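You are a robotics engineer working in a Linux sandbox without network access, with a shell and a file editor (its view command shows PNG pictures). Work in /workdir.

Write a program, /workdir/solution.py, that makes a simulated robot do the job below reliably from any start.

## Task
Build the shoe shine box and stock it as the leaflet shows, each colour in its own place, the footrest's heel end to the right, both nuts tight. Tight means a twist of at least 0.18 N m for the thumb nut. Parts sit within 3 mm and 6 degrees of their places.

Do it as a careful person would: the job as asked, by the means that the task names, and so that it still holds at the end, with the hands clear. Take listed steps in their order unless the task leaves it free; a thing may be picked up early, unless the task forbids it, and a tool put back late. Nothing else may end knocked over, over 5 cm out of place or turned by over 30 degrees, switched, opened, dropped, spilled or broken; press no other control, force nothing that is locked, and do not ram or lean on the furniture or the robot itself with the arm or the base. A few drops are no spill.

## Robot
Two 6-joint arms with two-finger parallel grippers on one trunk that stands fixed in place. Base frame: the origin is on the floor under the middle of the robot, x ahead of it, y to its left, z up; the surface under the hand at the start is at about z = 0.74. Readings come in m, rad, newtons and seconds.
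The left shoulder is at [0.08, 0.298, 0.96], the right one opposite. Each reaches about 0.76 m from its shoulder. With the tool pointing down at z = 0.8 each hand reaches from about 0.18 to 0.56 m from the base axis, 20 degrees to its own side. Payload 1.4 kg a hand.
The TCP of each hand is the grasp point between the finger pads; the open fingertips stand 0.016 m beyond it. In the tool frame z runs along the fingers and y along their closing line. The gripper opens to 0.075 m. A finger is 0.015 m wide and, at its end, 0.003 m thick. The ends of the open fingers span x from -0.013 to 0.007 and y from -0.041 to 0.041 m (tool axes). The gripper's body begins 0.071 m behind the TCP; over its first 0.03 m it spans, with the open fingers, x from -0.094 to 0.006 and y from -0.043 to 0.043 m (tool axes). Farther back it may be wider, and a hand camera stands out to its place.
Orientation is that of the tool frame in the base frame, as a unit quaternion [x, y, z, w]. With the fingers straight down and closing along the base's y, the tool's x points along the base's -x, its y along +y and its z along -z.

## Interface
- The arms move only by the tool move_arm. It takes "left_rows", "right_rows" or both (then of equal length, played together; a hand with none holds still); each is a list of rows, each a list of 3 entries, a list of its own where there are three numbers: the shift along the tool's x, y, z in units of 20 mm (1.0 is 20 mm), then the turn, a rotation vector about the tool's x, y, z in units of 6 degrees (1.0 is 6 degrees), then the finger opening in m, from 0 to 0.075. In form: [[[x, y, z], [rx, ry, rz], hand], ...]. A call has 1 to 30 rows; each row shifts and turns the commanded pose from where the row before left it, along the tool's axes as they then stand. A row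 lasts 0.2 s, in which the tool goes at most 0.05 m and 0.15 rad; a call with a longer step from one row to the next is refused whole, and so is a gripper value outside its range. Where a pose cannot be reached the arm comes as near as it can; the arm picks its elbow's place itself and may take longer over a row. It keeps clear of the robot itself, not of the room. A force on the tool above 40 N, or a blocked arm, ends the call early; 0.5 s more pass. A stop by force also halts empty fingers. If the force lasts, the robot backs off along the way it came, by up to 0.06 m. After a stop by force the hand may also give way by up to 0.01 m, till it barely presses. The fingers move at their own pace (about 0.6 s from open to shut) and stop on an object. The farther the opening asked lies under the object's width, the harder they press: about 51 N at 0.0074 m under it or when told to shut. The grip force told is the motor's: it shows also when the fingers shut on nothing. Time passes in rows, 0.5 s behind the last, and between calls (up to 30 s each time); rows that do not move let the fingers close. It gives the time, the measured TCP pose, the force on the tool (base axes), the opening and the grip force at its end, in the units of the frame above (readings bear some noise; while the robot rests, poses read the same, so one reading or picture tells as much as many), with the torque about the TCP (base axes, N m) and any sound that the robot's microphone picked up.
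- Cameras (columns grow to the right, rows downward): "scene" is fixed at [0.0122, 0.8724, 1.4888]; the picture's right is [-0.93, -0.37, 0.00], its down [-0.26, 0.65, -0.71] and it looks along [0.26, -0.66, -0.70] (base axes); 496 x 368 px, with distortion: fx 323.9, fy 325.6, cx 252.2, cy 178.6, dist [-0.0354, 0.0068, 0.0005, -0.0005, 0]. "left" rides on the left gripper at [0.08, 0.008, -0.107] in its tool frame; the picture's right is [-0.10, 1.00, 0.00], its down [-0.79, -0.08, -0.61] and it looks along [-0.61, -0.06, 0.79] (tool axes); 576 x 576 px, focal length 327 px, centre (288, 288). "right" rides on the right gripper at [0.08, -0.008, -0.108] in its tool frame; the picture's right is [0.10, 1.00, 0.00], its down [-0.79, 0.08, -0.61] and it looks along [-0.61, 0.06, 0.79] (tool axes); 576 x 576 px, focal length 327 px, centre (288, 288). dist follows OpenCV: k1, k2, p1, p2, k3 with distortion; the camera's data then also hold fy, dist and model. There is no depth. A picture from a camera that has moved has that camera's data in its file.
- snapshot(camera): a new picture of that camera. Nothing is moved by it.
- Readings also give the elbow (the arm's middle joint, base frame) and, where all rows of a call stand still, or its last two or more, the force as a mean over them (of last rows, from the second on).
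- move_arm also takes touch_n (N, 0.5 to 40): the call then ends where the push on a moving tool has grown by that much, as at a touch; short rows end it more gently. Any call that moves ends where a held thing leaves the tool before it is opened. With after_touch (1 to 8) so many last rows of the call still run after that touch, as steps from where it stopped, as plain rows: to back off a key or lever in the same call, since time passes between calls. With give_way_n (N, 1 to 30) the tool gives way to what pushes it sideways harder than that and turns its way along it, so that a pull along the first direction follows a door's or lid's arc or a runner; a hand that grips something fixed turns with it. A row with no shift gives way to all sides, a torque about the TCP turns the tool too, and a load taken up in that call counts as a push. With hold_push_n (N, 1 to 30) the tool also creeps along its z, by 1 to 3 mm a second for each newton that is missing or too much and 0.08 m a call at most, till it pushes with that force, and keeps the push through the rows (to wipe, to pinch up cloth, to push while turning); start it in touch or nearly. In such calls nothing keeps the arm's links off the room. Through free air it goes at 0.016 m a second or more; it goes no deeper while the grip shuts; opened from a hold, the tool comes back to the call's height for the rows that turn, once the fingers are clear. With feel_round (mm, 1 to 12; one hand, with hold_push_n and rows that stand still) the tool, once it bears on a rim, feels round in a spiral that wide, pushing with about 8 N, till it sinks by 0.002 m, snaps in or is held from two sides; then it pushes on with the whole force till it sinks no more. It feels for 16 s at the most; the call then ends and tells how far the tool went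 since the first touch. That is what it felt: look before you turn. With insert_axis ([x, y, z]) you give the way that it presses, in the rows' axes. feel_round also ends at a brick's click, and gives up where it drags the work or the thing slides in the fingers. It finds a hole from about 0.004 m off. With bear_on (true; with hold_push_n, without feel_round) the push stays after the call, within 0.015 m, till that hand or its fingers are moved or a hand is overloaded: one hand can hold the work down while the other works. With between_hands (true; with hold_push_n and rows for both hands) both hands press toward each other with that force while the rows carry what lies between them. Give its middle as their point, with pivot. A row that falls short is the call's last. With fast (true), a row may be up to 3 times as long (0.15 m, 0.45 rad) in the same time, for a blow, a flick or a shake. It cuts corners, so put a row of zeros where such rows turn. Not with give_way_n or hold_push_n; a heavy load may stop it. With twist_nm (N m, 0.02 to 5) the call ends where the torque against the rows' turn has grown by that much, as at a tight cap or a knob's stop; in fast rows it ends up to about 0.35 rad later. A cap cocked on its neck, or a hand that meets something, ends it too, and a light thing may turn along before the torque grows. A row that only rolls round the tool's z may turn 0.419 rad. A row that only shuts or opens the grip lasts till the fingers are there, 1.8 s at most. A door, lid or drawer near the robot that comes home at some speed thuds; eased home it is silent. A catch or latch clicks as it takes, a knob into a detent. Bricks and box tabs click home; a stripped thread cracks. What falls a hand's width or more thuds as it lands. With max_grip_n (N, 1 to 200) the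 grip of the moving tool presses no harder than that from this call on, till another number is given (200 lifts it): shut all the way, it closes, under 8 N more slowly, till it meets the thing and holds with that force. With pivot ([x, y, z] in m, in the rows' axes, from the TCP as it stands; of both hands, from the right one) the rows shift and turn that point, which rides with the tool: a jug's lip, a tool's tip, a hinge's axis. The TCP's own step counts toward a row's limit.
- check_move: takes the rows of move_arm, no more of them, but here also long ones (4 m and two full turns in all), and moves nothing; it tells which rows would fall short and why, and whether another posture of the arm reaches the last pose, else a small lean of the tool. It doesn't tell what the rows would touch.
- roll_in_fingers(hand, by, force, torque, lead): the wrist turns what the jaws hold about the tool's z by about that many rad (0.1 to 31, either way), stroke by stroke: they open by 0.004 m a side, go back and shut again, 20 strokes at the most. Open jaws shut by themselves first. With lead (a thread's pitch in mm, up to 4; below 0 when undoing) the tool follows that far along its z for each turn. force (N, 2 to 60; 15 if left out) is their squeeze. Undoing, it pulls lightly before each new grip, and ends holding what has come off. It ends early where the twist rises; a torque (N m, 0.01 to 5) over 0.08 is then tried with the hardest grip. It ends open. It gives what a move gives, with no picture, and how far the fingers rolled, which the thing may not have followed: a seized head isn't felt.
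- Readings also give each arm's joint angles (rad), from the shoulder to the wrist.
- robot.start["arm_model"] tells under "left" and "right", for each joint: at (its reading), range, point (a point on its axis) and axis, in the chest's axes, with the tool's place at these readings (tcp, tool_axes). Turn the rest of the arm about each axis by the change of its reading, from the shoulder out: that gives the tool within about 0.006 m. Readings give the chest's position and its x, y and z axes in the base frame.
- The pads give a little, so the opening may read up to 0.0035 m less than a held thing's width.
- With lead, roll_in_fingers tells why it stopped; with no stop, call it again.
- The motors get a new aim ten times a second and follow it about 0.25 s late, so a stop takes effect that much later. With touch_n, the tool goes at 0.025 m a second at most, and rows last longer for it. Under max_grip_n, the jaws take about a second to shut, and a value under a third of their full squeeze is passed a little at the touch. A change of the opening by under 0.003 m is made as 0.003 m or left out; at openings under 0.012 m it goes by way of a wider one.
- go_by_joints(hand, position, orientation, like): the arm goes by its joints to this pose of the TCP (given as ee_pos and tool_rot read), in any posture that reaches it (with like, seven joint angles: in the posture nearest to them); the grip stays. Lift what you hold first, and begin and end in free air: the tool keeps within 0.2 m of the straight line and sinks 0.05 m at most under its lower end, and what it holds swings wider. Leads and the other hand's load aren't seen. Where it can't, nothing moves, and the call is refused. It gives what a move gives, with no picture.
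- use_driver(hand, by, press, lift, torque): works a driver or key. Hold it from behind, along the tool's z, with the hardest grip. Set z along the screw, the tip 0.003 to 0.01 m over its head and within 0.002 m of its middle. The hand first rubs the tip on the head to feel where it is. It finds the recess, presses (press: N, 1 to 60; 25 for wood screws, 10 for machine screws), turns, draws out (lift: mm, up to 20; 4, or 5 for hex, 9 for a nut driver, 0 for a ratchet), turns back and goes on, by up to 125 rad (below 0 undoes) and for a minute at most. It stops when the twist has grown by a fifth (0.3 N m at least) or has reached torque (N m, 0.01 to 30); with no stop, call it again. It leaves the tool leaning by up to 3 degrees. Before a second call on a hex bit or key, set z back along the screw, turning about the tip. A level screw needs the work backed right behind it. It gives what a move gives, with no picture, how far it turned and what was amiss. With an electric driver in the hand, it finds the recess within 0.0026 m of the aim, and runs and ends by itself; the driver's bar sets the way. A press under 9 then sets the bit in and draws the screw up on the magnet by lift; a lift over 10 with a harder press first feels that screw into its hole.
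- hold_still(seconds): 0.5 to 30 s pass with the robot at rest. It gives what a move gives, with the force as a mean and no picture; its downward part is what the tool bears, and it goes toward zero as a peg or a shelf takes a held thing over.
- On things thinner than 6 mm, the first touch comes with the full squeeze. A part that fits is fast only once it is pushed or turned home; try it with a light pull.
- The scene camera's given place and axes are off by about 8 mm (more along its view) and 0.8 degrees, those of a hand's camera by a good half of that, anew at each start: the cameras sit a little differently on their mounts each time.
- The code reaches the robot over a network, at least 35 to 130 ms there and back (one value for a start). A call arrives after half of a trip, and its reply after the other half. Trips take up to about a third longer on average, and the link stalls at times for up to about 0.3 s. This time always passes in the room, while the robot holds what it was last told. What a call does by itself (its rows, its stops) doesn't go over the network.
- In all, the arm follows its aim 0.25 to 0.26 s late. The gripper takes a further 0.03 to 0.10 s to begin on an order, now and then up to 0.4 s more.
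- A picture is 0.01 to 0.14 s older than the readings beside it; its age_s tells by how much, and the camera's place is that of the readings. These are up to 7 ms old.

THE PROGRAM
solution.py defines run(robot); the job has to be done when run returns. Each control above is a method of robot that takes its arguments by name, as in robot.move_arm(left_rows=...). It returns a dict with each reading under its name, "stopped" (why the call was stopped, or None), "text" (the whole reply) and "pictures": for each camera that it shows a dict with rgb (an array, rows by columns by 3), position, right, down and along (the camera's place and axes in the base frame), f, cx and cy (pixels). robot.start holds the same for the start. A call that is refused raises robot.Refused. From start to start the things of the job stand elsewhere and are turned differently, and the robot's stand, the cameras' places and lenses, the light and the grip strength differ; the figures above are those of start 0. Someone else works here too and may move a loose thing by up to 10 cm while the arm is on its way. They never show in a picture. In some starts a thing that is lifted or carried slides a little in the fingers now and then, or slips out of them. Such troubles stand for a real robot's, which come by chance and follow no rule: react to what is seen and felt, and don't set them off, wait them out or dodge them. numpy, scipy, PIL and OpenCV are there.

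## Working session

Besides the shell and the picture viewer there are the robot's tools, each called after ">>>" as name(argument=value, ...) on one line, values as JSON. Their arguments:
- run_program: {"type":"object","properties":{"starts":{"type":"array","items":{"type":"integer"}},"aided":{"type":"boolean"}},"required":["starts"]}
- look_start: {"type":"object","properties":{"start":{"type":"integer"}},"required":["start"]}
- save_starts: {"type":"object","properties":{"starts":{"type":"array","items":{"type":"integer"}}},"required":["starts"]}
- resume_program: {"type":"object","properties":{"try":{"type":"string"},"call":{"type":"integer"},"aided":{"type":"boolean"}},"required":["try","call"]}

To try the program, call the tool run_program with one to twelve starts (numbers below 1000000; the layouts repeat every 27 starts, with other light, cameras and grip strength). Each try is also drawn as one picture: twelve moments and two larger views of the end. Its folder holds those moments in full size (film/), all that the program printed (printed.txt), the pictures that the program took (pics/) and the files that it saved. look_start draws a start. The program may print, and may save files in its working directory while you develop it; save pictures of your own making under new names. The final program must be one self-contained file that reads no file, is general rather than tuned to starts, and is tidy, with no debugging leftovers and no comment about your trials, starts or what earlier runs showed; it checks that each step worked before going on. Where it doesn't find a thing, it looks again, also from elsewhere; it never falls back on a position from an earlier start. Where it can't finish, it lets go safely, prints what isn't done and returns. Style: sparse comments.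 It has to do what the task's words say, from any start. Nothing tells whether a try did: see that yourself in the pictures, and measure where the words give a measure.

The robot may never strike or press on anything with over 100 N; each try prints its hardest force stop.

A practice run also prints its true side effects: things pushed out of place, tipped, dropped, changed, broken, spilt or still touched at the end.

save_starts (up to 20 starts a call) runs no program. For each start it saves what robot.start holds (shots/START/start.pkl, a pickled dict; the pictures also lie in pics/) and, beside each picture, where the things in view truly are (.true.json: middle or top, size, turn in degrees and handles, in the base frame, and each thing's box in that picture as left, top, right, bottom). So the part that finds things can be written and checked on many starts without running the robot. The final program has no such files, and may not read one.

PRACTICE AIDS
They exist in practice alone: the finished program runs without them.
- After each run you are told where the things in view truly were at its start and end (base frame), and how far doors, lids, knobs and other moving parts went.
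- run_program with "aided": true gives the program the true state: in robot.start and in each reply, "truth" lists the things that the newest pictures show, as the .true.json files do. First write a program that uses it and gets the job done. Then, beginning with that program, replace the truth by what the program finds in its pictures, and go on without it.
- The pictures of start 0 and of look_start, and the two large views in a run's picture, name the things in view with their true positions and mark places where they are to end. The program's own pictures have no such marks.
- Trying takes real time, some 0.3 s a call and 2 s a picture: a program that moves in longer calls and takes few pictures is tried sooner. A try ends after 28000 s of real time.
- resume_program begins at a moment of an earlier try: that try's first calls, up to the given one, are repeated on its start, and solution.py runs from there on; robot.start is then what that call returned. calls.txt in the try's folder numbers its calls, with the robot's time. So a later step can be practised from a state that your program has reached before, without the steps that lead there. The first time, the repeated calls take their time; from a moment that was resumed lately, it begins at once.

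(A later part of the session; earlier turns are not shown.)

```bash
cd /workdir && cat src/h_job.py src/i_job.py
```

```text
# ---------------------------------------------------------------- handling

def patch(pose, x0, x1, y0, y1, step=0.05):
    return apply(pose, np.array([(x, y, 0.03) for x in np.arange(x0, x1 + 0.001, step) for y in np.arange(y0, y1 + 0.001, step)]))


class Handler(Planner):
    def go(self, arm, path, pace, **options):
        stopped = arm.glide(path, pace, **options)
        if stopped:
            raise Trouble(f'the {arm.name} arm was stopped: {stopped}')

    def travel(self, arm, angles, wary=()):
        self.go(arm, self.route(arm, angles, wary), 0.034)

    def slide(self, arm, *poses, pace=0.02, **options):
        self.go(arm, arm.line(*poses), pace, **options)

    def rise(self, arm, height):
        self.slide(arm, arm.tool_at(self.lifted(arm, arm.angles, height)), pace=0.025)

    def park(self, arm):
        home = arm.solve(tool_down(0.25, 0.44 * arm.side, 1.02, 20 * arm.side, 8))[0]
        if np.abs(home - arm.angles).max() > 0.1:
            self.travel(arm, home)

    def overlook(self, arm, points, views, count, near=0.33):
        self.park(self.other(arm))
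        for _ in range(count):
            self.travel(arm, self.lookout(arm, points, views, near))
            views.append(self.picture(arm))
            for thing in [self.box] + self.trays if self.surveyed else ():
                self.track(views[-1], thing)

    def survey(self):
        views = []
        for arm in self.arms:
            arm.anchor()
            self.belief.reset(arm.hand.span, spread(0.2, 0.2, 0.05, 0.05))
        for _ in range(3):
            for arm in self.arms:
                own = [v for v in views if v.arm is arm]
                self.overlook(arm, patch(flat(0, 0.1 * arm.side, TABLE), 0.3, 0.65, -0.3, 0.3), own, 4, 0.5)
                arm.white = table_colour(own)
                views += own[-4:]
            if self.find_box(views) and self.find_fixtures(views):
                break
        else:
            raise Trouble('the box and the trays were not found')
        for arm, tray in zip(self.arms[::-1], self.trays[::-1]):
            self.overlook(arm, patch(tray.pose, -0.2, 0.3, -0.15, 0.15), views, 4)
        self.revisit(views, lambda v: [self.box] + self.trays)
        for _ in range(3):
            self.find_parts(views)
            for arm in self.arms if any(p.local is None for p in self.parts) else ():
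                self.overlook(arm, patch(self.aisle, -0.15, 0.35, *sorted((0, 0.6 * arm.side))), views, 3)
        self.surveyed = True
        return views

    def find_parts(self, views):
        missing = [p for p in self.parts if p.local is None]
        for part in missing * 2:
            if part.local is None:
                self.find(part, views, (self.aisle, -0.19, 0.42, -0.65, 0.65))
        for kind in {'brush', 'jar'} & {p.kind for p in missing}:
            self.tell_colours(kind, views)

    def lose(self, part):
        part.last, part.seat = apply(part.pose, part.shape.middle), None
        if part.holder:
            part.holder.held = None
        part.parent = part.local = None

    def seek(self, part):
        """Look for a part around where it last was, farther and farther out."""
        around, views = self.aisle[:3, 3] if part.last is None else part.last, []
        arms = sorted(self.arms, key=lambda arm: norm(around - arm.stand[:3, 3]))
        for reach, count in ((0.05, 1), (0.09, 2), (0.2, 2), (0.3, 2)):
            for arm in arms[:count]:
                self.overlook(arm, patch(flat(*around[:2], TABLE), *(-1.6 * reach, 1.6 * reach) * 2, 0.4 * reach), views, 4 - count // 2, 0.24)
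            found = self.find(part, views, (frame(around), *(-0.07 - 2 * reach, 0.07 + 2 * reach) * 2), around, reach)
            save(f'seek{CALLS[0]}', (self, views, part))
            if found:
                return
        raise Lost(f'the {part.name} was not found')

    def seek_box(self):
        views = []
        for arm in self.arms * 2:
            self.overlook(arm, patch(self.box.pose, -0.2, 0.2, -0.15, 0.15), views, 2, 0.4)
            if self.track(views[-1], self.box, 0.65, spread(4, 0, 0, 2)) or (self.find_box(views) and self.track(views[-1], self.box)):
                return
        raise Lost('the box was not found')

    def grasp(self, arm, part, grasp, width, skew=(0, 0)):
        """Look at the part from just above, go down around it and shut the fingers."""
        self.park(self.other(arm))
        tool, top = skewed(part.pose @ grasp, *skew), apply(part.pose, part.shape.skin)[:, 2].max()
        hover = max(0.04, top - tool[2, 3] + 0.035)
        arm.opening = opening_for(width, PICK_GAP, skew)
        zone = make_zone(round(100 + part.shape.reach / MM), round((top - TABLE) / MM - 10)), flat(*part.pose[:2, 3], TABLE)
        self.travel(arm, self.lifted(arm, arm.solve(tool)[0], hover), [zone])
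        view = self.picture(arm)
        for thing in self.trays + [self.box] * (part is not self.box):
            self.track(view, thing)
        if not self.track(view, part, 0.5, part.doubt(6, 1, 1 if part.upright else 4, 5)):
            self.seek_box() if part is self.box else self.lose(part)
            raise Trouble(f'the {part.name} is not where it was')
        tool = skewed(part.pose @ grasp, *skew)
        shallow = apply(tool, TIP * EZ)[2] - self.ground(tool[:2, 3]) < 0.002 and part.kind != 'nut'
        self.slide(arm, raised(tool, 0.6 * hover), raised(tool, -0.002 * shallow))
        miss = offset(arm.pose, tool)
        log('at grasp', part.name, miss * 1e3)
        if 0.003 < norm(miss[:3]) < 0.008 or (part.kind == 'nut' and norm(miss[:3]) > 0.002):
            self.slide(arm, raised(tool, 0.006), tool, pace=0.008)
            log('again', offset(arm.pose, tool) * 1e3)
        if norm(offset(arm.pose, tool)[:3]) < 0.008:
            arm.grip(0, max_grip_n=part.squeeze)
        log('gripped', arm.gap * 1e3, arm.squeeze, offset(arm.pose, tool) * 1e3)
        if arm.opening or not -min(0.005, width / 2) < arm.gap - width < 0.005:
            arm.anchor()
            arm.grip(opening_for(width, PICK_GAP, skew))
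            self.rise(arm, hover)
            self.seek_box() if part is self.box else self.lose(part)
            raise Trouble(f'the {part.name} was missed')

    def move_box(self):
        """Slide the box to where both arms reach it."""
        goal, (grasps, widths, _) = self.box_berth(), self.box.usual
        d = offset(goal, self.box.pose)
        log('box off', d * 1e3)
        if norm(d[:3]) < 0.012 and abs(d[5]) < 4 * DEG:
            return True
        path, free = self.box_path(goal, self.floor_plan(self.box))
        arm, k, count = self.box_grip(path)
        log('path', len(path), free * 1e3, arm.name, k // 14, k % 14, count)
        self.grasp(arm, self.box, grasps[k], widths[k])
        if norm(offset(path[0], self.box.pose)[:3]) < 0.015:
            hold = inv(self.box.pose) @ arm.pose
            stopped = arm.glide(arm.solve(path[1:count] @ hold)[0], 0.016, learn=False)
            aim = end = path[count - 1] @ hold
            for _ in range(3):
                d = offset(end, arm.pose) * (1, 1, 0, 0, 0, 1)
                log('dragged', offset(end, arm.pose) * 1e3, arm.force)
                if stopped or norm(d[:3]) > 0.04 or (norm(d[:3]) < 0.004 and abs(d[5]) < 1.5 * DEG):
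                    break
                aim = nudged(aim, d)
                stopped = arm.glide(arm.line(aim), 0.016, learn=False)
            arm.anchor()
            pose = arm.pose @ inv(hold)
            self.put(self.box, flat(*pose[:2, 3], TABLE, yaw_of(pose)), spread(6, 0, 0, 3))
        arm.grip(widths[k] + PICK_GAP)
        self.rise(arm, 0.07)
        if not self.track(self.picture(arm), self.box, slack=spread(15, 0, 0, 8)):
            self.seek_box()

    def take_hold(self, arm, part, grasp, scale):
        slip = offset(inv(arm.pose) @ part.pose @ grasp, np.eye(4)) * (1, 0, 1, 0, 1, 0)
        self.put(part, arm.pose @ nudged(np.eye(4), slip) @ inv(grasp), np.zeros((6, 6)), arm)
        arm.held, part.seat = part, None
        self.loosen_in_hand(part, scale)

    def pick(self, part, leg):
        self.grasp(leg.arm, part, leg.grasp, leg.width, leg.skew)
        self.take_hold(leg.arm, part, leg.grasp, 2 if any(leg.skew) or not part.upright else 1)
        self.rise(leg.arm, 0.04)
        self.follow(self.picture(leg.arm))
        log('in hand', offset(part.local @ leg.grasp, np.eye(4)) * 1e3)

    def loosen_in_hand(self, part, scale):
        M = moved_to(part.local[:3, 3], PAD * EZ)
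        self.belief.widen(part.span, M @ np.diag([1.2 * MM, 0.3 * MM, 1.2 * MM, 0.4 * DEG, 1.5 * DEG, 0.5 * DEG]) ** 2 @ M.T * scale ** 2)

    def follow(self, view):
        """Fit the held part, which may have slid or swung in the fingers."""
        arm, part = view.arm, view.arm.held
        if arm.gap < 0.002:
            raise Trouble(f'the {part.name} slipped out')
        pads, across = apply(arm.pose, PAD * EZ), arm.pose[:3, 1]
        down = across * across[2] - EZ
        starts = [frame(pads + down * sink, turn(across * swing * DEG)) @ frame(-pads) @ part.pose
                  for sink in (0, 0.009, 0.018, 0.027) for swing in (-24, -12, 0, 12, 24)]
        M = moved_to(part.pose[:3, 3], pads) @ np.kron(np.eye(2), arm.pose[:3, :3])
        self.refit(view, part, starts, M @ np.diag([3.5 * MM, 0.4 * MM, 3.5 * MM, 1 * DEG, 4 * DEG, 1 * DEG]) ** 2 @ M.T)
        if self.track(view, part, 0.4) is False:
            raise Trouble(f'the {part.name} has shifted in the fingers')

    def observe(self, arm):
        view = self.picture(arm)
        seen = self.track(view, self.box, 0.45, spread(2, 0, 0, 1))
        for tray in self.trays:
            self.track(view, tray)
        self.follow(view)
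        return seen

    def release(self, part, base, landing=None):
        """Let go, rise and see that the part stayed, or that it sank to the landing."""
        arm = part.holder
        arm.anchor()
        self.put(part, part.pose, part.doubt(1.5, 1.5, 1.5, 1.5), base)
        arm.held, bodies, width = None, self.obstacles(arm, part), arm.gap
        gaps = [g for g in (0.02, 0.014, 0.01) if self.clearance(arm, arm.angles[None], bodies, min(width + g, OPEN))[0] > 0.0012]
        arm.grip(width + (gaps + [FREE_GAP])[0])
        self.rise(arm, max(0.035, apply(part.pose, part.shape.skin)[:, 2].max() - arm.pose[2, 3] + 0.03))
        view = self.picture(arm)
        self.track(view, self.box)
        if landing is not None:
            self.refit(view, part, [base.pose @ landing], part.doubt(1, 1, 1, 1))
        if self.track(view, part, 0.5, part.doubt(3, 3, 2, 3)) is False:
            self.lose(part)

    def put_down(self, part, spot):
        arm = part.holder
        self.travel(arm, self.lifted(arm, arm.solve(raised(spot, 0.005) @ inv(part.local))[0], 0.028))
        try:
            self.observe(arm)
        except Trouble:
            if arm.gap < 0.002:
                raise
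        self.slide(arm, raised(spot, 0.008) @ inv(part.local), raised(spot, -0.003) @ inv(part.local), pace=0.008)
        self.release(part, None)

    def hand_over(self, part, leg):
        giver, (_, taker, grasp, width) = leg.arm, leg.taker[:4]
        self.travel(giver, giver.solve(leg.spot @ leg.grasp)[0])
        self.follow(self.picture(giver))
        taker.opening = opening_for(width, PICK_GAP, (0, 0))
        self.travel(taker, taker.solve(part.pose @ grasp @ frame(-0.04 * EZ))[0])
        if self.track(self.picture(taker), part, 0.45, part.doubt(3, 3, 2, 2)) is False or giver.gap < 0.002:
            raise Trouble(f'the {part.name} is not where it should be held')
        self.slide(taker, part.pose @ grasp @ frame(-0.025 * EZ), part.pose @ grasp, pace=0.012)
        log('taking', offset(taker.pose, part.pose @ grasp) * 1e3)
        taker.grip(0, max_grip_n=part.squeeze)
        log('taken', taker.gap * 1e3, giver.gap * 1e3)
        if not -min(0.005, width / 2) < taker.gap - width < 0.005:
            taker.grip(opening_for(width, PICK_GAP, (0, 0)))
            self.slide(taker, taker.pose @ frame(-0.04 * EZ))
            raise Trouble(f'the {part.name} was missed')
        self.take_hold(taker, part, grasp, 2.5)
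        giver.held = None
        giver.grip(giver.gap + 0.008)
        self.slide(giver, giver.pose @ frame(-0.04 * EZ), pace=0.012)
        self.park(giver)
        self.follow(self.picture(taker))

    def regain(self):
        """After trouble: stop pushing, see what is still held and get clear."""
        for arm in self.arms:
            arm.anchor()
            if arm.held and arm.gap < 0.002:
                self.lose(arm.held)
            if not arm.held and not arm.opening:
                arm.grip(arm.gap + PICK_GAP)
            if self.clearance(arm, arm.angles[None], self.obstacles(arm))[0] < 0.012:
                arm.glide(arm.line(arm.tool_at(self.lifted(arm, arm.angles, 0.045))), 0.015)


# ---------------------------------------------------------------- the job

# The leaflet's steps as (part, x, y, z, yaw, height of the rim that it passes), in the box's frame; in mm and degrees.
STEPS = ([('long divider', 0, 30, 9, 0, 40)] + [('short divider', x, 30, 9, 90, 40) for x in (44.5, -44.5)]
         + [(f'{colour} brush', x, -0.25, 9, 0, 40) for colour, x in (('black', -89.05), ('brown', 0), ('natural', 89.05))]
         + [(name, x, 60.25, 9, 0, 40) for name, x in (('blue carton', -89.05), ('flask', 0), ('green carton', 89.05))]
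         + [(f'{colour} jar', x, -63.1, 22, 0, 40) for colour, x in (('black', -75.1), ('brown', -25), ('oxblood', 25), ('neutral', 75.1))]
         + [('black dauber', -119.15, -63.1, 12, 0, 40), ('natural dauber', 119.15, -63.1, 12, 0, 40)]
         + [('upright', x, 0, 11, 0, 40) for x in (153.2, -153.2)] + [('footrest', 0, 0, 122, 0, 147.5)]
         + [('nut', x, 0, 141, 0, 147.5) for x in (-153.3, 153.3)])
LOOSE = ('brush', 'carton', 'flask')
BOARD = 0.134


class Job(Handler):
    def error(self, part, goal):
        """Where the part is, as a nudge from its goal; both are in the box's frame."""
        pose = inv(self.box.pose) @ part.pose
        d = offset(pose, goal)
        if part.folds == ROUND:
            d[3:] = cross(EZ, pose[:3, 2]) if pose[2, 2] > 0 else EX
        return d

    def sits(self, part, seat):
        for goal in seat @ part.twins[:1 if part.folds == ROUND else 2]:
            d = np.abs(self.error(part, goal))
            if part.kind in LOOSE and norm(d[:2]) < 0.0023 and d[2] < 0.005 and d[3:].max() < 4 * DEG:
                return True
            if part.kind not in LOOSE and norm(d[:2]) < 0.004 and d[2] < 0.005 and d[3:].max() < 5 * DEG:
                return True
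        return False

    def feel_in(self, arm):
        arm.anchor()
        rows = [[[0, 0, 0], [0, 0, 0], arm.opening]] * 3
        self.call('move_arm', **{arm.name + '_rows': rows}, hold_push_n=5, feel_round=3, insert_axis=(-arm.pose[2, :3]).tolist())
        arm.anchor()

    def put_in(self, part, goal, depth):
        """Lower the held part by depth into its seat in the box, and let go."""
        arm, loose = part.holder, part.kind in LOOSE

        def error():
            return self.error(part, goal)

        def tool(height):
            return self.box.pose @ raised(goal, height) @ inv(part.local)

        self.travel(arm, self.lifted(arm, arm.solve(tool(depth + 0.005))[0], 0.026))
        for attempt in range(4):
            if self.observe(arm) is False:
                self.seek_box()
                raise Trouble('the box had moved')
            for _ in range(4):
                if arm.solve(np.array([tool(0), tool(depth)]))[1].min() < 0.01:
                    raise Trouble(f'the {part.name} cannot be put in as it is held')
                self.slide(arm, tool(depth + 0.006))
                self.observe(arm)
                log('low', error() * 1e3)
                if norm(error()[:2]) < (0.002 if loose else 0.0013) and abs(error()[2] - depth - 0.006) < 0.007:
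                    break
            self.slide(arm, tool(depth - 0.008), pace=0.005)
            log('tried', error() * 1e3, arm.force)
            if depth - 0.004 < error()[2] < depth + 0.005 and not loose:
                self.feel_in(arm)
                log('felt', error() * 1e3, arm.force)
            for sink in (0.004, 0.025):
                if 0.002 + 0.1 * sink < error()[2] < depth - 0.004:
                    self.slide(arm, tool(-sink), pace=0.008, learn=False)
                    log('down', error() * 1e3, arm.force)
            self.loosen(self.box, spread(0.4, 0, 0, 0.15))
            self.loosen_in_hand(part, 0.4)
            self.observe(arm)
            log('seen', error() * 1e3)
            for _ in range(3):
                if loose and error()[2] < 0.005 and norm(error()[:2]) > 0.0014:
                    self.slide(arm, tool(0.005), tool(-0.002), pace=0.004)
                    log('centred', error() * 1e3)
            if error()[2] < (0.004 if loose else max(0.0035, depth - 0.012)) and norm(error()[:2]) < 0.004:
                return self.release(part, self.box, goal)
            arm.anchor()
            self.slide(arm, raised(arm.pose, max(0.012, depth + 0.014 - error()[2])), pace=0.012)
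        raise Trouble(f'the {part.name} does not go in')

    def advance(self, part, seat, depth, direct):
        """Bring the part one leg nearer to its seat; tells whether it is there."""
        if part.local is None:
            self.seek(part)
        if not part.holder and self.sits(part, seat):
            self.put(part, part.pose, part.doubt(0.7, 0.7, 0.7, 0.7), self.box)
            part.seat = seat
            return True
        x, stops = seat[0, 3], []
        if part.kind == 'upright' and x > 0 and part.parent is not self.box:
            stops = [flat(-x, 0, seat[2, 3])]
        if part.kind == 'nut' and part.pose[2, 3] < TABLE + 0.1:
            stops = [flat(u, 0, BOARD + 0.0078) for u in (0, -0.05)]
        leg = self.plan(part, self.box.pose @ seat, [self.box.pose @ stop for stop in stops], direct or not part.holder)
        log('PLAN', part.name, leg.merit, leg.arm.name, leg.grasp[:3, 3] * 1e3, math.acos(-leg.grasp[2, 2]) / DEG, leg.skew, leg.spot is not None and leg.spot[:3, 3] * 1e3, leg.taker is not None)
        if not part.holder:
            self.pick(part, leg)
        if leg.taker:
            self.hand_over(part, leg)
        elif leg.spot is None:
            self.put_in(part, seat @ leg.twin, depth)
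            log('RESULT', part.name, part.local is not None and self.error(part, seat @ leg.twin) * 1e3)
        elif part.kind == 'upright' and leg.spot[2, 3] > TRAY + 0.003:
            self.put_in(part, stops[0] @ leg.twin, depth)
        else:
            self.put_down(part, leg.spot @ leg.twin)

    def persist(self, what, action, most=12):
        """Repeat an action till it tells that it is done, getting over troubles on the way."""
        troubles = 0
        for _ in range(most):
            try:
                if action(troubles):
                    return
            except (Trouble, self.robot.Refused) as trouble:
                log('TROUBLE', what, trouble)
                troubles += 1
                self.regain()
        raise Lost(f'the {what} could not be done')

    def install(self, name, x, y, z, yaw, rim):
        seat = flat(x * MM, y * MM, z * MM, yaw * DEG)
        end = apply(self.box.pose, seat[:3, 3])
        part = min((p for p in self.parts if p.name == name and p.seat is None), key=lambda p: 9 if p.local is None else norm(p.pose[:3, 3] - end))
        self.persist(name, lambda troubles: self.advance(part, seat, (rim - z) * MM, troubles % 3 < 2))
        if part.kind == 'nut':
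            self.persist('nut', lambda _: self.tighten(part))

    def stroke(self, nut):
        """The arm and the headings over which it turns the nut farthest."""
        best, yaws = (0, None, None), -np.arange(72) * 10 * DEG
        tools = np.array([self.box.pose @ flat(nut.seat[0, 3], 0, BOARD + 0.011, yaw) @ frame(R=DOWN) @ frame(-PAD * EZ) for yaw in yaws])
        for arm in self.arms:
            (angles, room), bodies = arm.solve(tools), [(t.shape, t.pose) for t in self.known(nut)] + [(make_trunk(), np.eye(4))]
            fine = (np.minimum(room, arm.solve(raised(tools, 0.025))[1]) > 0.06) & (np.diff(angles[:, 5], prepend=-9) > 0)
            fine &= self.clearance(arm, angles, bodies, 0.025) > 0.0005
            free = self.clearance(arm, angles, bodies, 0.036) > 0.002
            for k in np.flatnonzero(fine[:36] & free[:36]):
                n = np.cumprod(fine[k:k + 20]).sum()
                best = max(best, (n + 3 * free[k + n - 1] + room[k:k + n].min(), arm, yaws[k:k + n]), key=lambda b: b[0])
        if best[0] < 5:
            raise Trouble('the nut cannot be reached')
        return best[1:]

    def tighten(self, nut):
        arm, yaws = self.stroke(nut)
        log('stroke', arm.name, yaws[[0, -1]] / DEG)
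        self.park(self.other(arm))

        def tool(yaw, height=0.0):
            x, y, z = nut.local[:3, 3]
            return self.box.pose @ flat(x, y, max(z + 0.0095, BOARD + 0.011) + height, yaw) @ frame(R=DOWN) @ frame(-PAD * EZ)

        arm.opening = 0.036
        self.travel(arm, arm.solve(tool(yaws[0], 0.025))[0])
        for k in range(30):
            view = self.picture(arm)
            self.track(view, self.box, 0.45, spread(2, 0, 0, 1))
            self.loosen(nut, spread(0.3, 0.7, 0.3, 0))
            if self.track(view, nut, 0.5, spread(1.5, 3, 2, 0)) is False:
                raise Lost('the nut is not on its stud')
            self.slide(arm, tool(yaws[0], 0.012), tool(yaws[0]), pace=0.012)
            miss = offset(arm.pose, tool(yaws[0]))
            arm.grip(0, max_grip_n=20)
            gap = arm.gap
            stopped = arm.glide(arm.line(*[tool(yaw, -0.003) for yaw in yaws[1:]]), 0.03, learn=False, twist_nm=0.15)
            log('turned', k, self.error(nut, nut.seat) * 1e3, miss[:3] * 1e3, gap * 1e3, offset(arm.pose, tool(yaws[-1])) * 1e3, self.robot.last[arm.name + '_torque'][2] * 1e3, self.robot.last['clock'])
            tight = False
            if stopped:
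                arm.grip(0, max_grip_n=200)
                for _ in range(12):
                    start = arm.pose
                    axis = apply(self.box.pose, nut.local[:3, 3])
                    goal = frame(axis) @ flat(0, 0, 0, -0.06) @ frame(-axis) @ start
                    arm.glide(arm.line(goal), 0.004, learn=False)
                    arm.send([arm.aim] * 3)
                    torque = self.robot.last[arm.name + '_torque'][2]
                    log('snug', offset(arm.pose, start) * 1e3, (arm.aim - arm.q) * 1e3, torque * 1e3, arm.force)
                    if abs(torque) > 0.4:
                        tight = True
                        break
            arm.anchor()
            arm.grip(0.036)
            yaw = yaw_of(inv(self.box.pose) @ arm.pose @ frame(R=DOWN))
            back = [a for a in yaws[::-1] if a > yaws[0] - (yaws[0] - yaw) % (2 * math.pi)] or yaws[:1]
            self.slide(arm, raised(arm.pose, 0.02), *[tool(a, 0.025) for a in ([] if tight else back)], pace=0.03)
            if tight:
                self.track(self.picture(arm), nut, 0.5, spread(1.5, 3, 2, 0))
                log('TIGHT', self.error(nut, nut.seat) * 1e3)
                return True
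        raise Lost('the nut does not get tight')
```

>>> run_program(starts=[7,25])

```text
start 7: the program ran to its end; ended at 1433 s after 629 calls; force stops 0; side effects: none; picture: runs/018_start7/film.png
truly, at the start (base frame, m): shine box middle [0.506, -0.013, 0.76], turned -90.0 degrees; long divider middle [0.517, 0.439, 0.761], turned 176.0 degrees; short divider middle [0.439, 0.399, 0.761], turned -94.0 degrees; upright middle [0.54, 0.343, 0.814], turned -94.0 degrees; short divider middle [0.589, 0.39, 0.761], turned -94.0 degrees; upright middle [0.625, 0.337, 0.814], turned -94.0 degrees; footrest middle [0.486, 0.251, 0.767], turned 0.0 degrees; cream jar middle [0.302, -0.357, 0.767], turned 4.0 degrees; cream jar middle [0.34, -0.221, 0.767], turned -115.0 degrees; cream jar middle [0.303, -0.428, 0.767], turned -90.0 degrees; cream jar middle [0.327, -0.29, 0.767], turned -65.0 degrees; dauber middle [0.247, -0.362, 0.785], turned 80.0 degrees; dauber middle [0.271, -0.23, 0.783], turned 122.0 degrees; shine brush middle [0.409, -0.34, 0.768], turned -10.0 degrees; shine brush middle [0.424, -0.253, 0.768], turned -10.0 degrees; lace box middle [0.516, -0.359, 0.776], turned -10.0 degrees
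truly, at the end (base frame, m): shine box middle [0.414, 0.001, 0.76], turned -88.0 degrees; long divider middle [0.517, 0.439, 0.761], turned 176.0 degrees; short divider middle [0.439, 0.399, 0.761], turned -94.0 degrees; upright middle [0.418, -0.152, 0.819], turned 91.0 degrees; short divider middle [0.589, 0.39, 0.761], turned -94.0 degrees; upright middle [0.41, 0.154, 0.819], turned -89.0 degrees; footrest middle [0.414, 0.002, 0.875], turned -88.0 degrees; cream jar middle [0.302, -0.357, 0.767], turned 4.0 degrees; cream jar middle [0.34, -0.221, 0.767], turned -115.0 degrees; cream jar middle [0.303, -0.428, 0.767], turned -90.0 degrees; cream jar middle [0.327, -0.29, 0.767], turned -65.0 degrees; dauber middle [0.247, -0.362, 0.785], turned 80.0 degrees; dauber middle [0.271, -0.23, 0.783], turned 122.0 degrees; shine brush middle [0.409, -0.34, 0.768], turned -10.0 degrees; shine brush middle [0.394, -0.427, 0.768], turned -10.0 degrees; shine brush middle [0.424, -0.253, 0.768], turned -10.0 degrees
failed [] 3307s

start 25: the program ran to its end; ended at 1289 s after 620 calls; force stops 0; side effects: none; picture: runs/018_start25/film.png
truly, at the start (base frame, m): shine box middle [0.48, -0.15, 0.76], turned 20.0 degrees; long divider middle [0.592, 0.269, 0.761], turned 162.0 degrees; short divider middle [0.507, 0.249, 0.761], turned -108.0 degrees; upright middle [0.592, 0.169, 0.814], turned -108.0 degrees; short divider middle [0.65, 0.203, 0.761], turned -108.0 degrees; upright middle [0.673, 0.144, 0.814], turned -108.0 degrees; footrest middle [0.556, 0.129, 0.767], turned -17.0 degrees; cream jar middle [0.317, -0.498, 0.767], turned -145.0 degrees; cream jar middle [0.353, -0.362, 0.767], turned -120.0 degrees; cream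 jar middle [0.298, -0.565, 0.767], turned -95.0 degrees; cream jar middle [0.257, -0.443, 0.767], turned -170.0 degrees; dauber middle [0.248, -0.495, 0.785], turned 75.0 degrees; dauber middle [0.291, -0.378, 0.783], turned 85.0 degrees; shine brush middle [0.412, -0.487, 0.768], turned -15.0 degrees; shine brush middle [0.389, -0.572, 0.768], turned -15.0 degrees; shine brush middle [0.456, -0.406, 0.768], turned 151.0 degrees
truly, at the end (base frame, m): shine box middle [0.43, -0.116, 0.76], turned -98.0 degrees; long divider middle [0.592, 0.269, 0.761], turned 162.0 degrees; short divider middle [0.507, 0.249, 0.761], turned -108.0 degrees; upright middle [0.409, -0.268, 0.819], turned -99.0 degrees; short divider middle [0.65, 0.203, 0.761], turned -108.0 degrees; upright middle [0.452, 0.035, 0.819], turned -98.0 degrees; footrest middle [0.429, -0.117, 0.875], turned -98.0 degrees; cream jar middle [0.317, -0.498, 0.767], turned -145.0 degrees; cream jar middle [0.353, -0.362, 0.767], turned -120.0 degrees; cream jar middle [0.298, -0.565, 0.767], turned -95.0 degrees; cream jar middle [0.257, -0.443, 0.767], turned -170.0 degrees; dauber middle [0.248, -0.495, 0.785], turned 75.0 degrees; dauber middle [0.291, -0.378, 0.783], turned 85.0 degrees; shine brush middle [0.412, -0.487, 0.768], turned -15.0 degrees; shine brush middle [0.389, -0.572, 0.768], turned -15.0 degrees; shine brush middle [0.456, -0.406, 0.768], turned 151.0 degrees
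failed ['the nut does not get tight'] 2809s
```

```bash
cd /workdir && cat lg.sh && ./lg.sh 018_start7 "PLAN|TROUBLE|FAIL|REFIT|RESULT|stroke|turned|snug|TIGHT|said|saved" 220 200
```

```text
#!/bin/sh
d=$(ls -d /workdir/runs/$1* | tail -1); tail -${4:-6} $d/printed.txt; grep -E "$2" $d/log.txt | sed 's/  */ /g; s/\[ /[/g; s/the commanded pose is now the measured one//' | cut -c1-${3:-150}
failed [] 3307s
[49] saved box 158s cpu 17s
[49] PLAN upright 1.6 left [-3.8 0. 87.1] 28.0 (0, 0) False False
[58] TROUBLE upright the upright cannot be put in as it is held
[60] PLAN upright 2.3 left [-3.1 0.1 86.3] 26.7 (0, 0) [406. 157.2 751. ] False
[73] PLAN upright 1.6 left [-4.6 0. 86.6] 35.0 (0, 0) False False
[96] RESULT upright [1. -0.2 -0.2 0.5 -2.4 -1.2]
[96] saved s16 324s cpu 31s
[96] PLAN upright 1.8 left [0. 3.8 87.1] 28.0 (0, 0) False False
[116] RESULT upright [0.4 0.6 1.4 30.1 -2.2 -5.8]
[116] saved s17 398s cpu 36s
[116] PLAN footrest 1.9 left [-1. 0. 10.9] 7.0 (0, 0) False False
[136] RESULT footrest [-0.5 -1.5 -0.5 -6.8 -0.6 -0. ]
[136] saved s18 480s cpu 42s
[136] PLAN nut 1.9 left [0. 0. 19.] 0.0 (0, 0) False False
[153] said move_arm the left tool went since the first touch: [0.0004, -0.0006, 0.0001]
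[166] REFIT nut q 0.66 -> 0.85 [-0.2 0.5 -1.2 15.4 11.1 0. ]
[169] said move_arm the left tool went since the first touch: [0.0003, -0.0002, 0.0]
[183] said move_arm the left tool went since the first touch: [0.0004, 0.0001, 0.0]
[195] said move_arm the left tool went since the first touch: [0.0003, -0.0001, 0.0]
[199] TROUBLE nut the nut does not go in
[202] PLAN nut 2.3 left [0.3 -1.2 21.3] 3.3 (0, 0) False False
[209] said move_arm the left tool went since the first touch: [-0.0004, 0.0002, 0.0002]
[219] said move_arm the left tool went since the first touch: [0.0002, 0.0006, 0.0002]
[235] said move_arm the left tool went since the first touch: [-0.0014, 0.0, 0.0]
[251] said move_arm the left tool went since the first touch: [0.0004, 0.0001, -0.0001]
[255] TROUBLE nut the nut does not go in
[258] PLAN nut 2.2 left [0.2 -0.8 21.1] 4.3 (0, 0) [540. 180. 740.] False
[265] PLAN nut 2.1 left [0. 0. 17.5] 0.0 (0, 0) False False
[285] said move_arm the left tool went since the first touch: [0.0003, -0.0003, 0.0]
[297] said move_arm the left tool went since the first touch: [0.0002, -0.0002, 0.0]
[310] RESULT nut [-1.6 -0.9 2.2 -21.4 30.6 0. ]
[310] stroke left [-200. -390.]
[316] turned 0 [-0.2 -0.4 0.3 -26.2 26.2 0. ] [-0.4 0.9 -2.5] 25.9 [0.5 0.1 -3. -1. -5.1 1.7] 0.0 648.3
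[325] turned 1 [0.1 -0.5 -0.3 -27.4 22.1 0. ] [0.3 -2.3 -2.7] 25.9 [0.9 0.9 -3.2 2.7 -6.7 1.3] 10.0 674.4
[334] turned 2 [0.5 -0.7 -0.4 -25.2 15. 0. ] [1. 0.1 -0.9] 26.2 [0.3 0.9 -1.9 -1.9 -7.3 1.1] 30.0 700.6
[343] turned 3 [0.6 -0.8 -0.9 -28.1 13.7 0. ] [0.6 -0.4 -2.1] 25.9 [0.7 2.4 -2.7 1.8 -4. 7.2] 70.0 726.7
[352] turned 4 [0.9 -0.8 -0.9 -23. 10.6 0. ] [-1.2 -0.1 -0.7] 25.9 [1.2 1.4 -1.2 2. -7.5 9.1] 20.0 751.2
[361] turned 5 [1.3 -0.9 -0.9 -19.6 4.9 0. ] [-1.6 0.4 -0.8] 26.2 [0.7 2.2 -1.3 2.1 -7.3 7. ] 40.0 777.8
[370] turned 6 [1.3 -1. -1.5 -20.1 0.5 0. ] [-0.3 0. -1. ] 26.2 [0.8 2.2 -1.8 2.5 -6.6 1.4] 10.0 804.2
[379] turned 7 [1.4 -1.1 -1.7 -21.4 -3.6 0. ] [-0.2 0.2 -0.4] 25.9 [1. 1.9 -1. 2.7 -10.7 7. ] 70.0 830.8
[388] turned 8 [1.5 -1.1 -2.3 -19.2 -8.9 0. ] [-0.8 -0.2 0.2] 26.5 [1.6 2.4 -0. 10.3 -9.7 4.5] 90.0 855.5
[397] turned 9 [2. -1. -2.1 -18.6 -13. 0. ] [-0.1 -0.1 0.4] 26.2 [0.8 2.1 0.2 8.4 -10.5 -0.6] 20.0 884.0
[406] turned 10 [2.2 -1.2 -2.4 -15.9 -14.5 0. ] [0.6 0.5 -0.1] 25.9 [0.8 2.3 -1.4 3.3 -8.7 7.9] -10.0 909.2
[414] said move_arm stopped in row 18 (left hand): the torque grew by the amount asked; 
[415] turned 11 [2.4 -1. -2.6 -14.6 -15.9 0. ] [-0. 0.5 -0.2] 26.2 [-0.6 2.5 -0.6 12.2 -3.8 1800.5] -20.0 933.4
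[418] snug [0.7 0.3 0. 2.1 1.1 -35.9] [-2.4 -6.3 3.6 -2.8 -3.7 22. ] 160.0 [-0.3 0.7 0. ]
[420] snug [0.9 -0.4 0.4 0.2 4.1 -26.5] [-3.2 -10.1 10.7 -8.3 0.1 30.4] 170.0 [1.3 -1.8 0.6]
[422] snug [0.1 0.3 -0.1 -0.8 5.6 -21.5] [-5.3 -7.7 4.8 -6. 1.5 33.3] 210.0 [0.1 -0.4 -0.6]
[424] snug [0.1 0.1 -0. -1.1 1.6 -22.7] [-4.3 -3.9 -0.3 -0.6 1.1 33.1] 200.0 [-0.1 -0.6 0.7]
[426] snug [0.1 0.1 0. 0.5 2.1 -19.9] [-4.2 -5. 1.5 -2.3 -0.1 36.1] 260.0 [-0.7 -0.9 -0.4]
[428] snug [0.1 -0.1 0. -0.1 2.2 -15.5] [-4.6 -5.5 2.2 -2.5 0.8 40. ] 240.0 [0.5 -1.1 0. ]
[430] snug [-0.1 -0. 0.1 0.5 1. -15.8] [-4.3 -3.7 0. -1.2 -0.3 40.1] 220.0 [-0.7 -0.6 -0.2]
[432] snug [0.3 -0.1 -0.1 -0.7 -1.2 -15.6] [-4.6 -3. -1.7 2.1 -0.1 39.9] 320.0 [0.5 -1.9 -0.6]
[434] snug [0.1 0.2 0.1 -1.1 0.3 -12.3] [-5.8 -3.2 -0.9 0.5 1.1 42. ] 300.0 [1.2 -1. -0.6]
[436] snug [0. -0. -0. 0.5 -0.1 -11.6] [-4.7 -3.4 -1. 0.6 -1. 43.9] 330.0 [1.2 -2.1 1.1]
[438] snug [0.2 0.1 0. -1. -0.1 -9.3] [-5.8 -3.6 -0.5 0.7 0.9 45. ] 320.0 [2. -1.7 1.3]
[440] snug [-0. -0. -0.2 0.4 0.9 -10.3] [-5. -4.5 -0.3 0.1 -0.2 44.9] 290.0 [-0.4 -0.9 0.5]
[447] said move_arm stopped in row 3 (left hand): the torque grew by the amount asked; 
[448] turned 12 [2.3 -1.2 -2.8 -14.8 -20.1 0. ] [0.6 1. 0.2] 25.9 [0.6 1. 0.2 -2.8 1.3 -3106.1] -20.0 992.3
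[451] snug [1.1 0.1 0.3 1.1 2.6 -23.6] [-2.2 -3.7 0.6 -3.9 -2.4 34.9] 370.0 [2.2 -1.8 1.4]
[453] snug [0.5 -0. -0.1 2.3 6.2 -12.1] [-1.8 -4. -0.9 -6.2 -1.7 46.6] 420.0 [-0.5 -1.2 0.2]
[457] TIGHT [2.1 -1.1 -3.1 -11.4 -22.6 0. ]
[457] saved s19 2361s cpu 63s
[457] PLAN nut 1.4 left [-3.2 3.2 17.6] 35.0 (0, 0) False False
[480] RESULT nut [-2.3 -0.6 1.1 -8.1 19.9 0. ]
[480] stroke right [-150. -340.]
[487] turned 0 [-0.2 -0.4 -0.7 -5.9 23.4 0. ] [-0.2 -0.5 0.8] 26.2 [1.9 -0.8 -0.4 -3.7 -7. 4.8] 0.0 1063.0
[496] turned 1 [-0.2 -0.3 -1.4 -0.3 21.2 0. ] [-1.1 0.1 -2.1] 25.7 [1.1 0.4 -2.9 3.1 -4.8 4.4] 80.0 1090.6
[505] turned 2 [-0.1 -0. -1.6 2.8 14.4 -0. ] [-0.2 -0.1 0.3] 26.2 [0.7 -0.5 -0.6 3.2 -4.8 3.1] 0.0 1116.7
[514] turned 3 [0.3 -0.2 -2.1 1.3 12.2 -0. ] [0.2 -0.5 -0.4] 26.2 [-0.6 3.3 -1.8 12.3 0.1 9.3] 0.0 1144.1
[523] turned 4 [0.5 -0.2 -2.8 -0.4 9.3 0. ] [-0.4 -0.6 0.2] 25.9 [-0.7 1.6 -0.4 1.7 -4.1 4.4] 20.0 1171.5
[532] turned 5 [0.4 -0.3 -3.1 -3.7 4.1 0. ] [-1.8 -1.1 -3. ] 26.2 [0.7 1.3 -2.6 6.4 -2. 8.1] 30.0 1197.5
[541] turned 6 [0.6 -0.2 -3.9 -5. 3.8 0. ] [-0.6 -0.7 -0.8] 26.2 [-0.3 1.9 -1.8 5.5 -0. 10.9] 20.0 1225.8
[550] turned 7 [0.5 -0.2 -4.1 -5.2 0.7 0. ] [-1. -1.1 0.4] 25.9 [0.4 1.8 -0.5 3.8 -2.7 9.4] 20.0 1251.9
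[559] turned 8 [0.6 -0.2 -4.8 -8.2 -1.2 0. ] [-0.2 1. 0.5] 26.2 [0.8 0.7 -0.3 2.3 -9.3 1.9] 20.0 1281.3
[568] turned 9 [0.6 -0.1 -5.3 -5.7 -2.9 0. ] [-0. 0.1 0.5] 26.2 [0.3 1.9 0.2 3.6 -1.3 8.5] 20.0 1308.1
[577] turned 10 [0.7 -0.2 -6. -10.8 -3.3 0. ] [0.4 0.3 0.4] 25.9 [0.7 1.5 -0.1 3.8 -4.9 5.4] 20.0 1332.1
[585] said move_arm stopped in row 17 (right hand): the torque grew by the amount asked; 
[586] turned 11 [0.9 -0.3 -6.5 -11. -6.3 0. ] [0.2 -0.7 -0.1] 25.9 [-0.5 1.5 -0.4 1. -5.8 1892.4] 70.0 1355.5
[589] snug [0.3 0.1 0.1 -2.1 4.9 -32.1] [-2.6 -8. 6.8 -8. -3.4 24.8] 110.0 [1.5 -0.3 0.6]
[591] snug [-0.1 0.1 -0.2 -2.1 4.7 -25.1] [-3.9 -6.4 2.9 -5.6 -1.2 30.5] 160.0 [1.1 0.3 0.3]
[593] snug [0.5 -0. 0. -1.6 3.2 -21.6] [-3.5 -6.7 4.6 -5.4 -3.2 34.3] 200.0 [1.3 0. 0.3]
[595] snug [-0.1 -0.1 0. -1.8 3.7 -20. ] [-4.4 -4.7 1.2 -4.4 0.5 35.3] 240.0 [0.4 0. 0.5]
[597] snug [0.5 -0.1 0.5 -1.4 2.6 -19.4] [-3.8 -6.1 5.6 -6.3 -1. 36.3] 250.0 [2.3 0.7 0.1]
[599] snug [0.2 0.1 -0. -1.3 2.4 -13.3] [-5.2 -4.9 1.6 -3.4 -0.8 41.1] 290.0 [2.2 -1.6 1.2]
[601] snug [0. 0.2 -0.1 -1.4 2.8 -11.6] [-5.8 -5.2 1.7 -3.6 -0.3 42. ] 310.0 [2.1 0.5 1.1]
[603] snug [0. -0.2 0.1 -1.7 3.3 -13.8] [-5. -5. 2.1 -4.8 -0.3 40.8] 240.0 [0.9 -0.5 -0.2]
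[605] snug [0. -0.2 -0.1 -1.3 2.4 -11.7] [-5.1 -4.1 -0.2 -2.4 -0.3 42.7] 300.0 [0.9 0.2 0.2]
[607] snug [0.1 -0.1 -0.1 0.3 0. -10.6] [-5.4 -1.2 -4.4 1.7 -0.4 43.7] 310.0 [1.3 0. 1.2]
[609] snug [0.2 -0. 0. -0.8 1.4 -7.8] [-5.8 -4. 0.5 -2.1 -1.4 45.9] 280.0 [0.6 0.5 -0.6]
[611] snug [0.1 0.1 0.2 -1.4 2.7 -7.7] [-6.2 -5.3 3.1 -4.7 0.5 45.6] 330.0 [1.9 -0.2 1.1]
[618] said move_arm stopped in row 3 (right hand): the torque grew by the amount asked; 
[619] turned 12 [0.6 -0.1 -6.4 -5.3 -7.8 0. ] [-0.7 -0.7 0.2] 25.9 [1.1 0.3 0. 0.3 -11.2 -3023.7] 10.0 1414.6
[622] snug [0.3 0. 0.3 -3.4 4.5 -15.9] [0.1 -0.4 -4. -4.3 -1.9 43.3] 340.0 [-0.1 0.1 0.1]
[624] snug [0.4 0.2 0.1 -2.6 4.6 -9.1] [-0.5 -0. -5.3 -3.1 1.2 49.8] 440.0 [-0.1 -0.9 -0.3]
[628] TIGHT [0.4 -0.2 -6.2 -2.2 -10.6 0. ]
[628] saved s20 3302s cpu 67s
```

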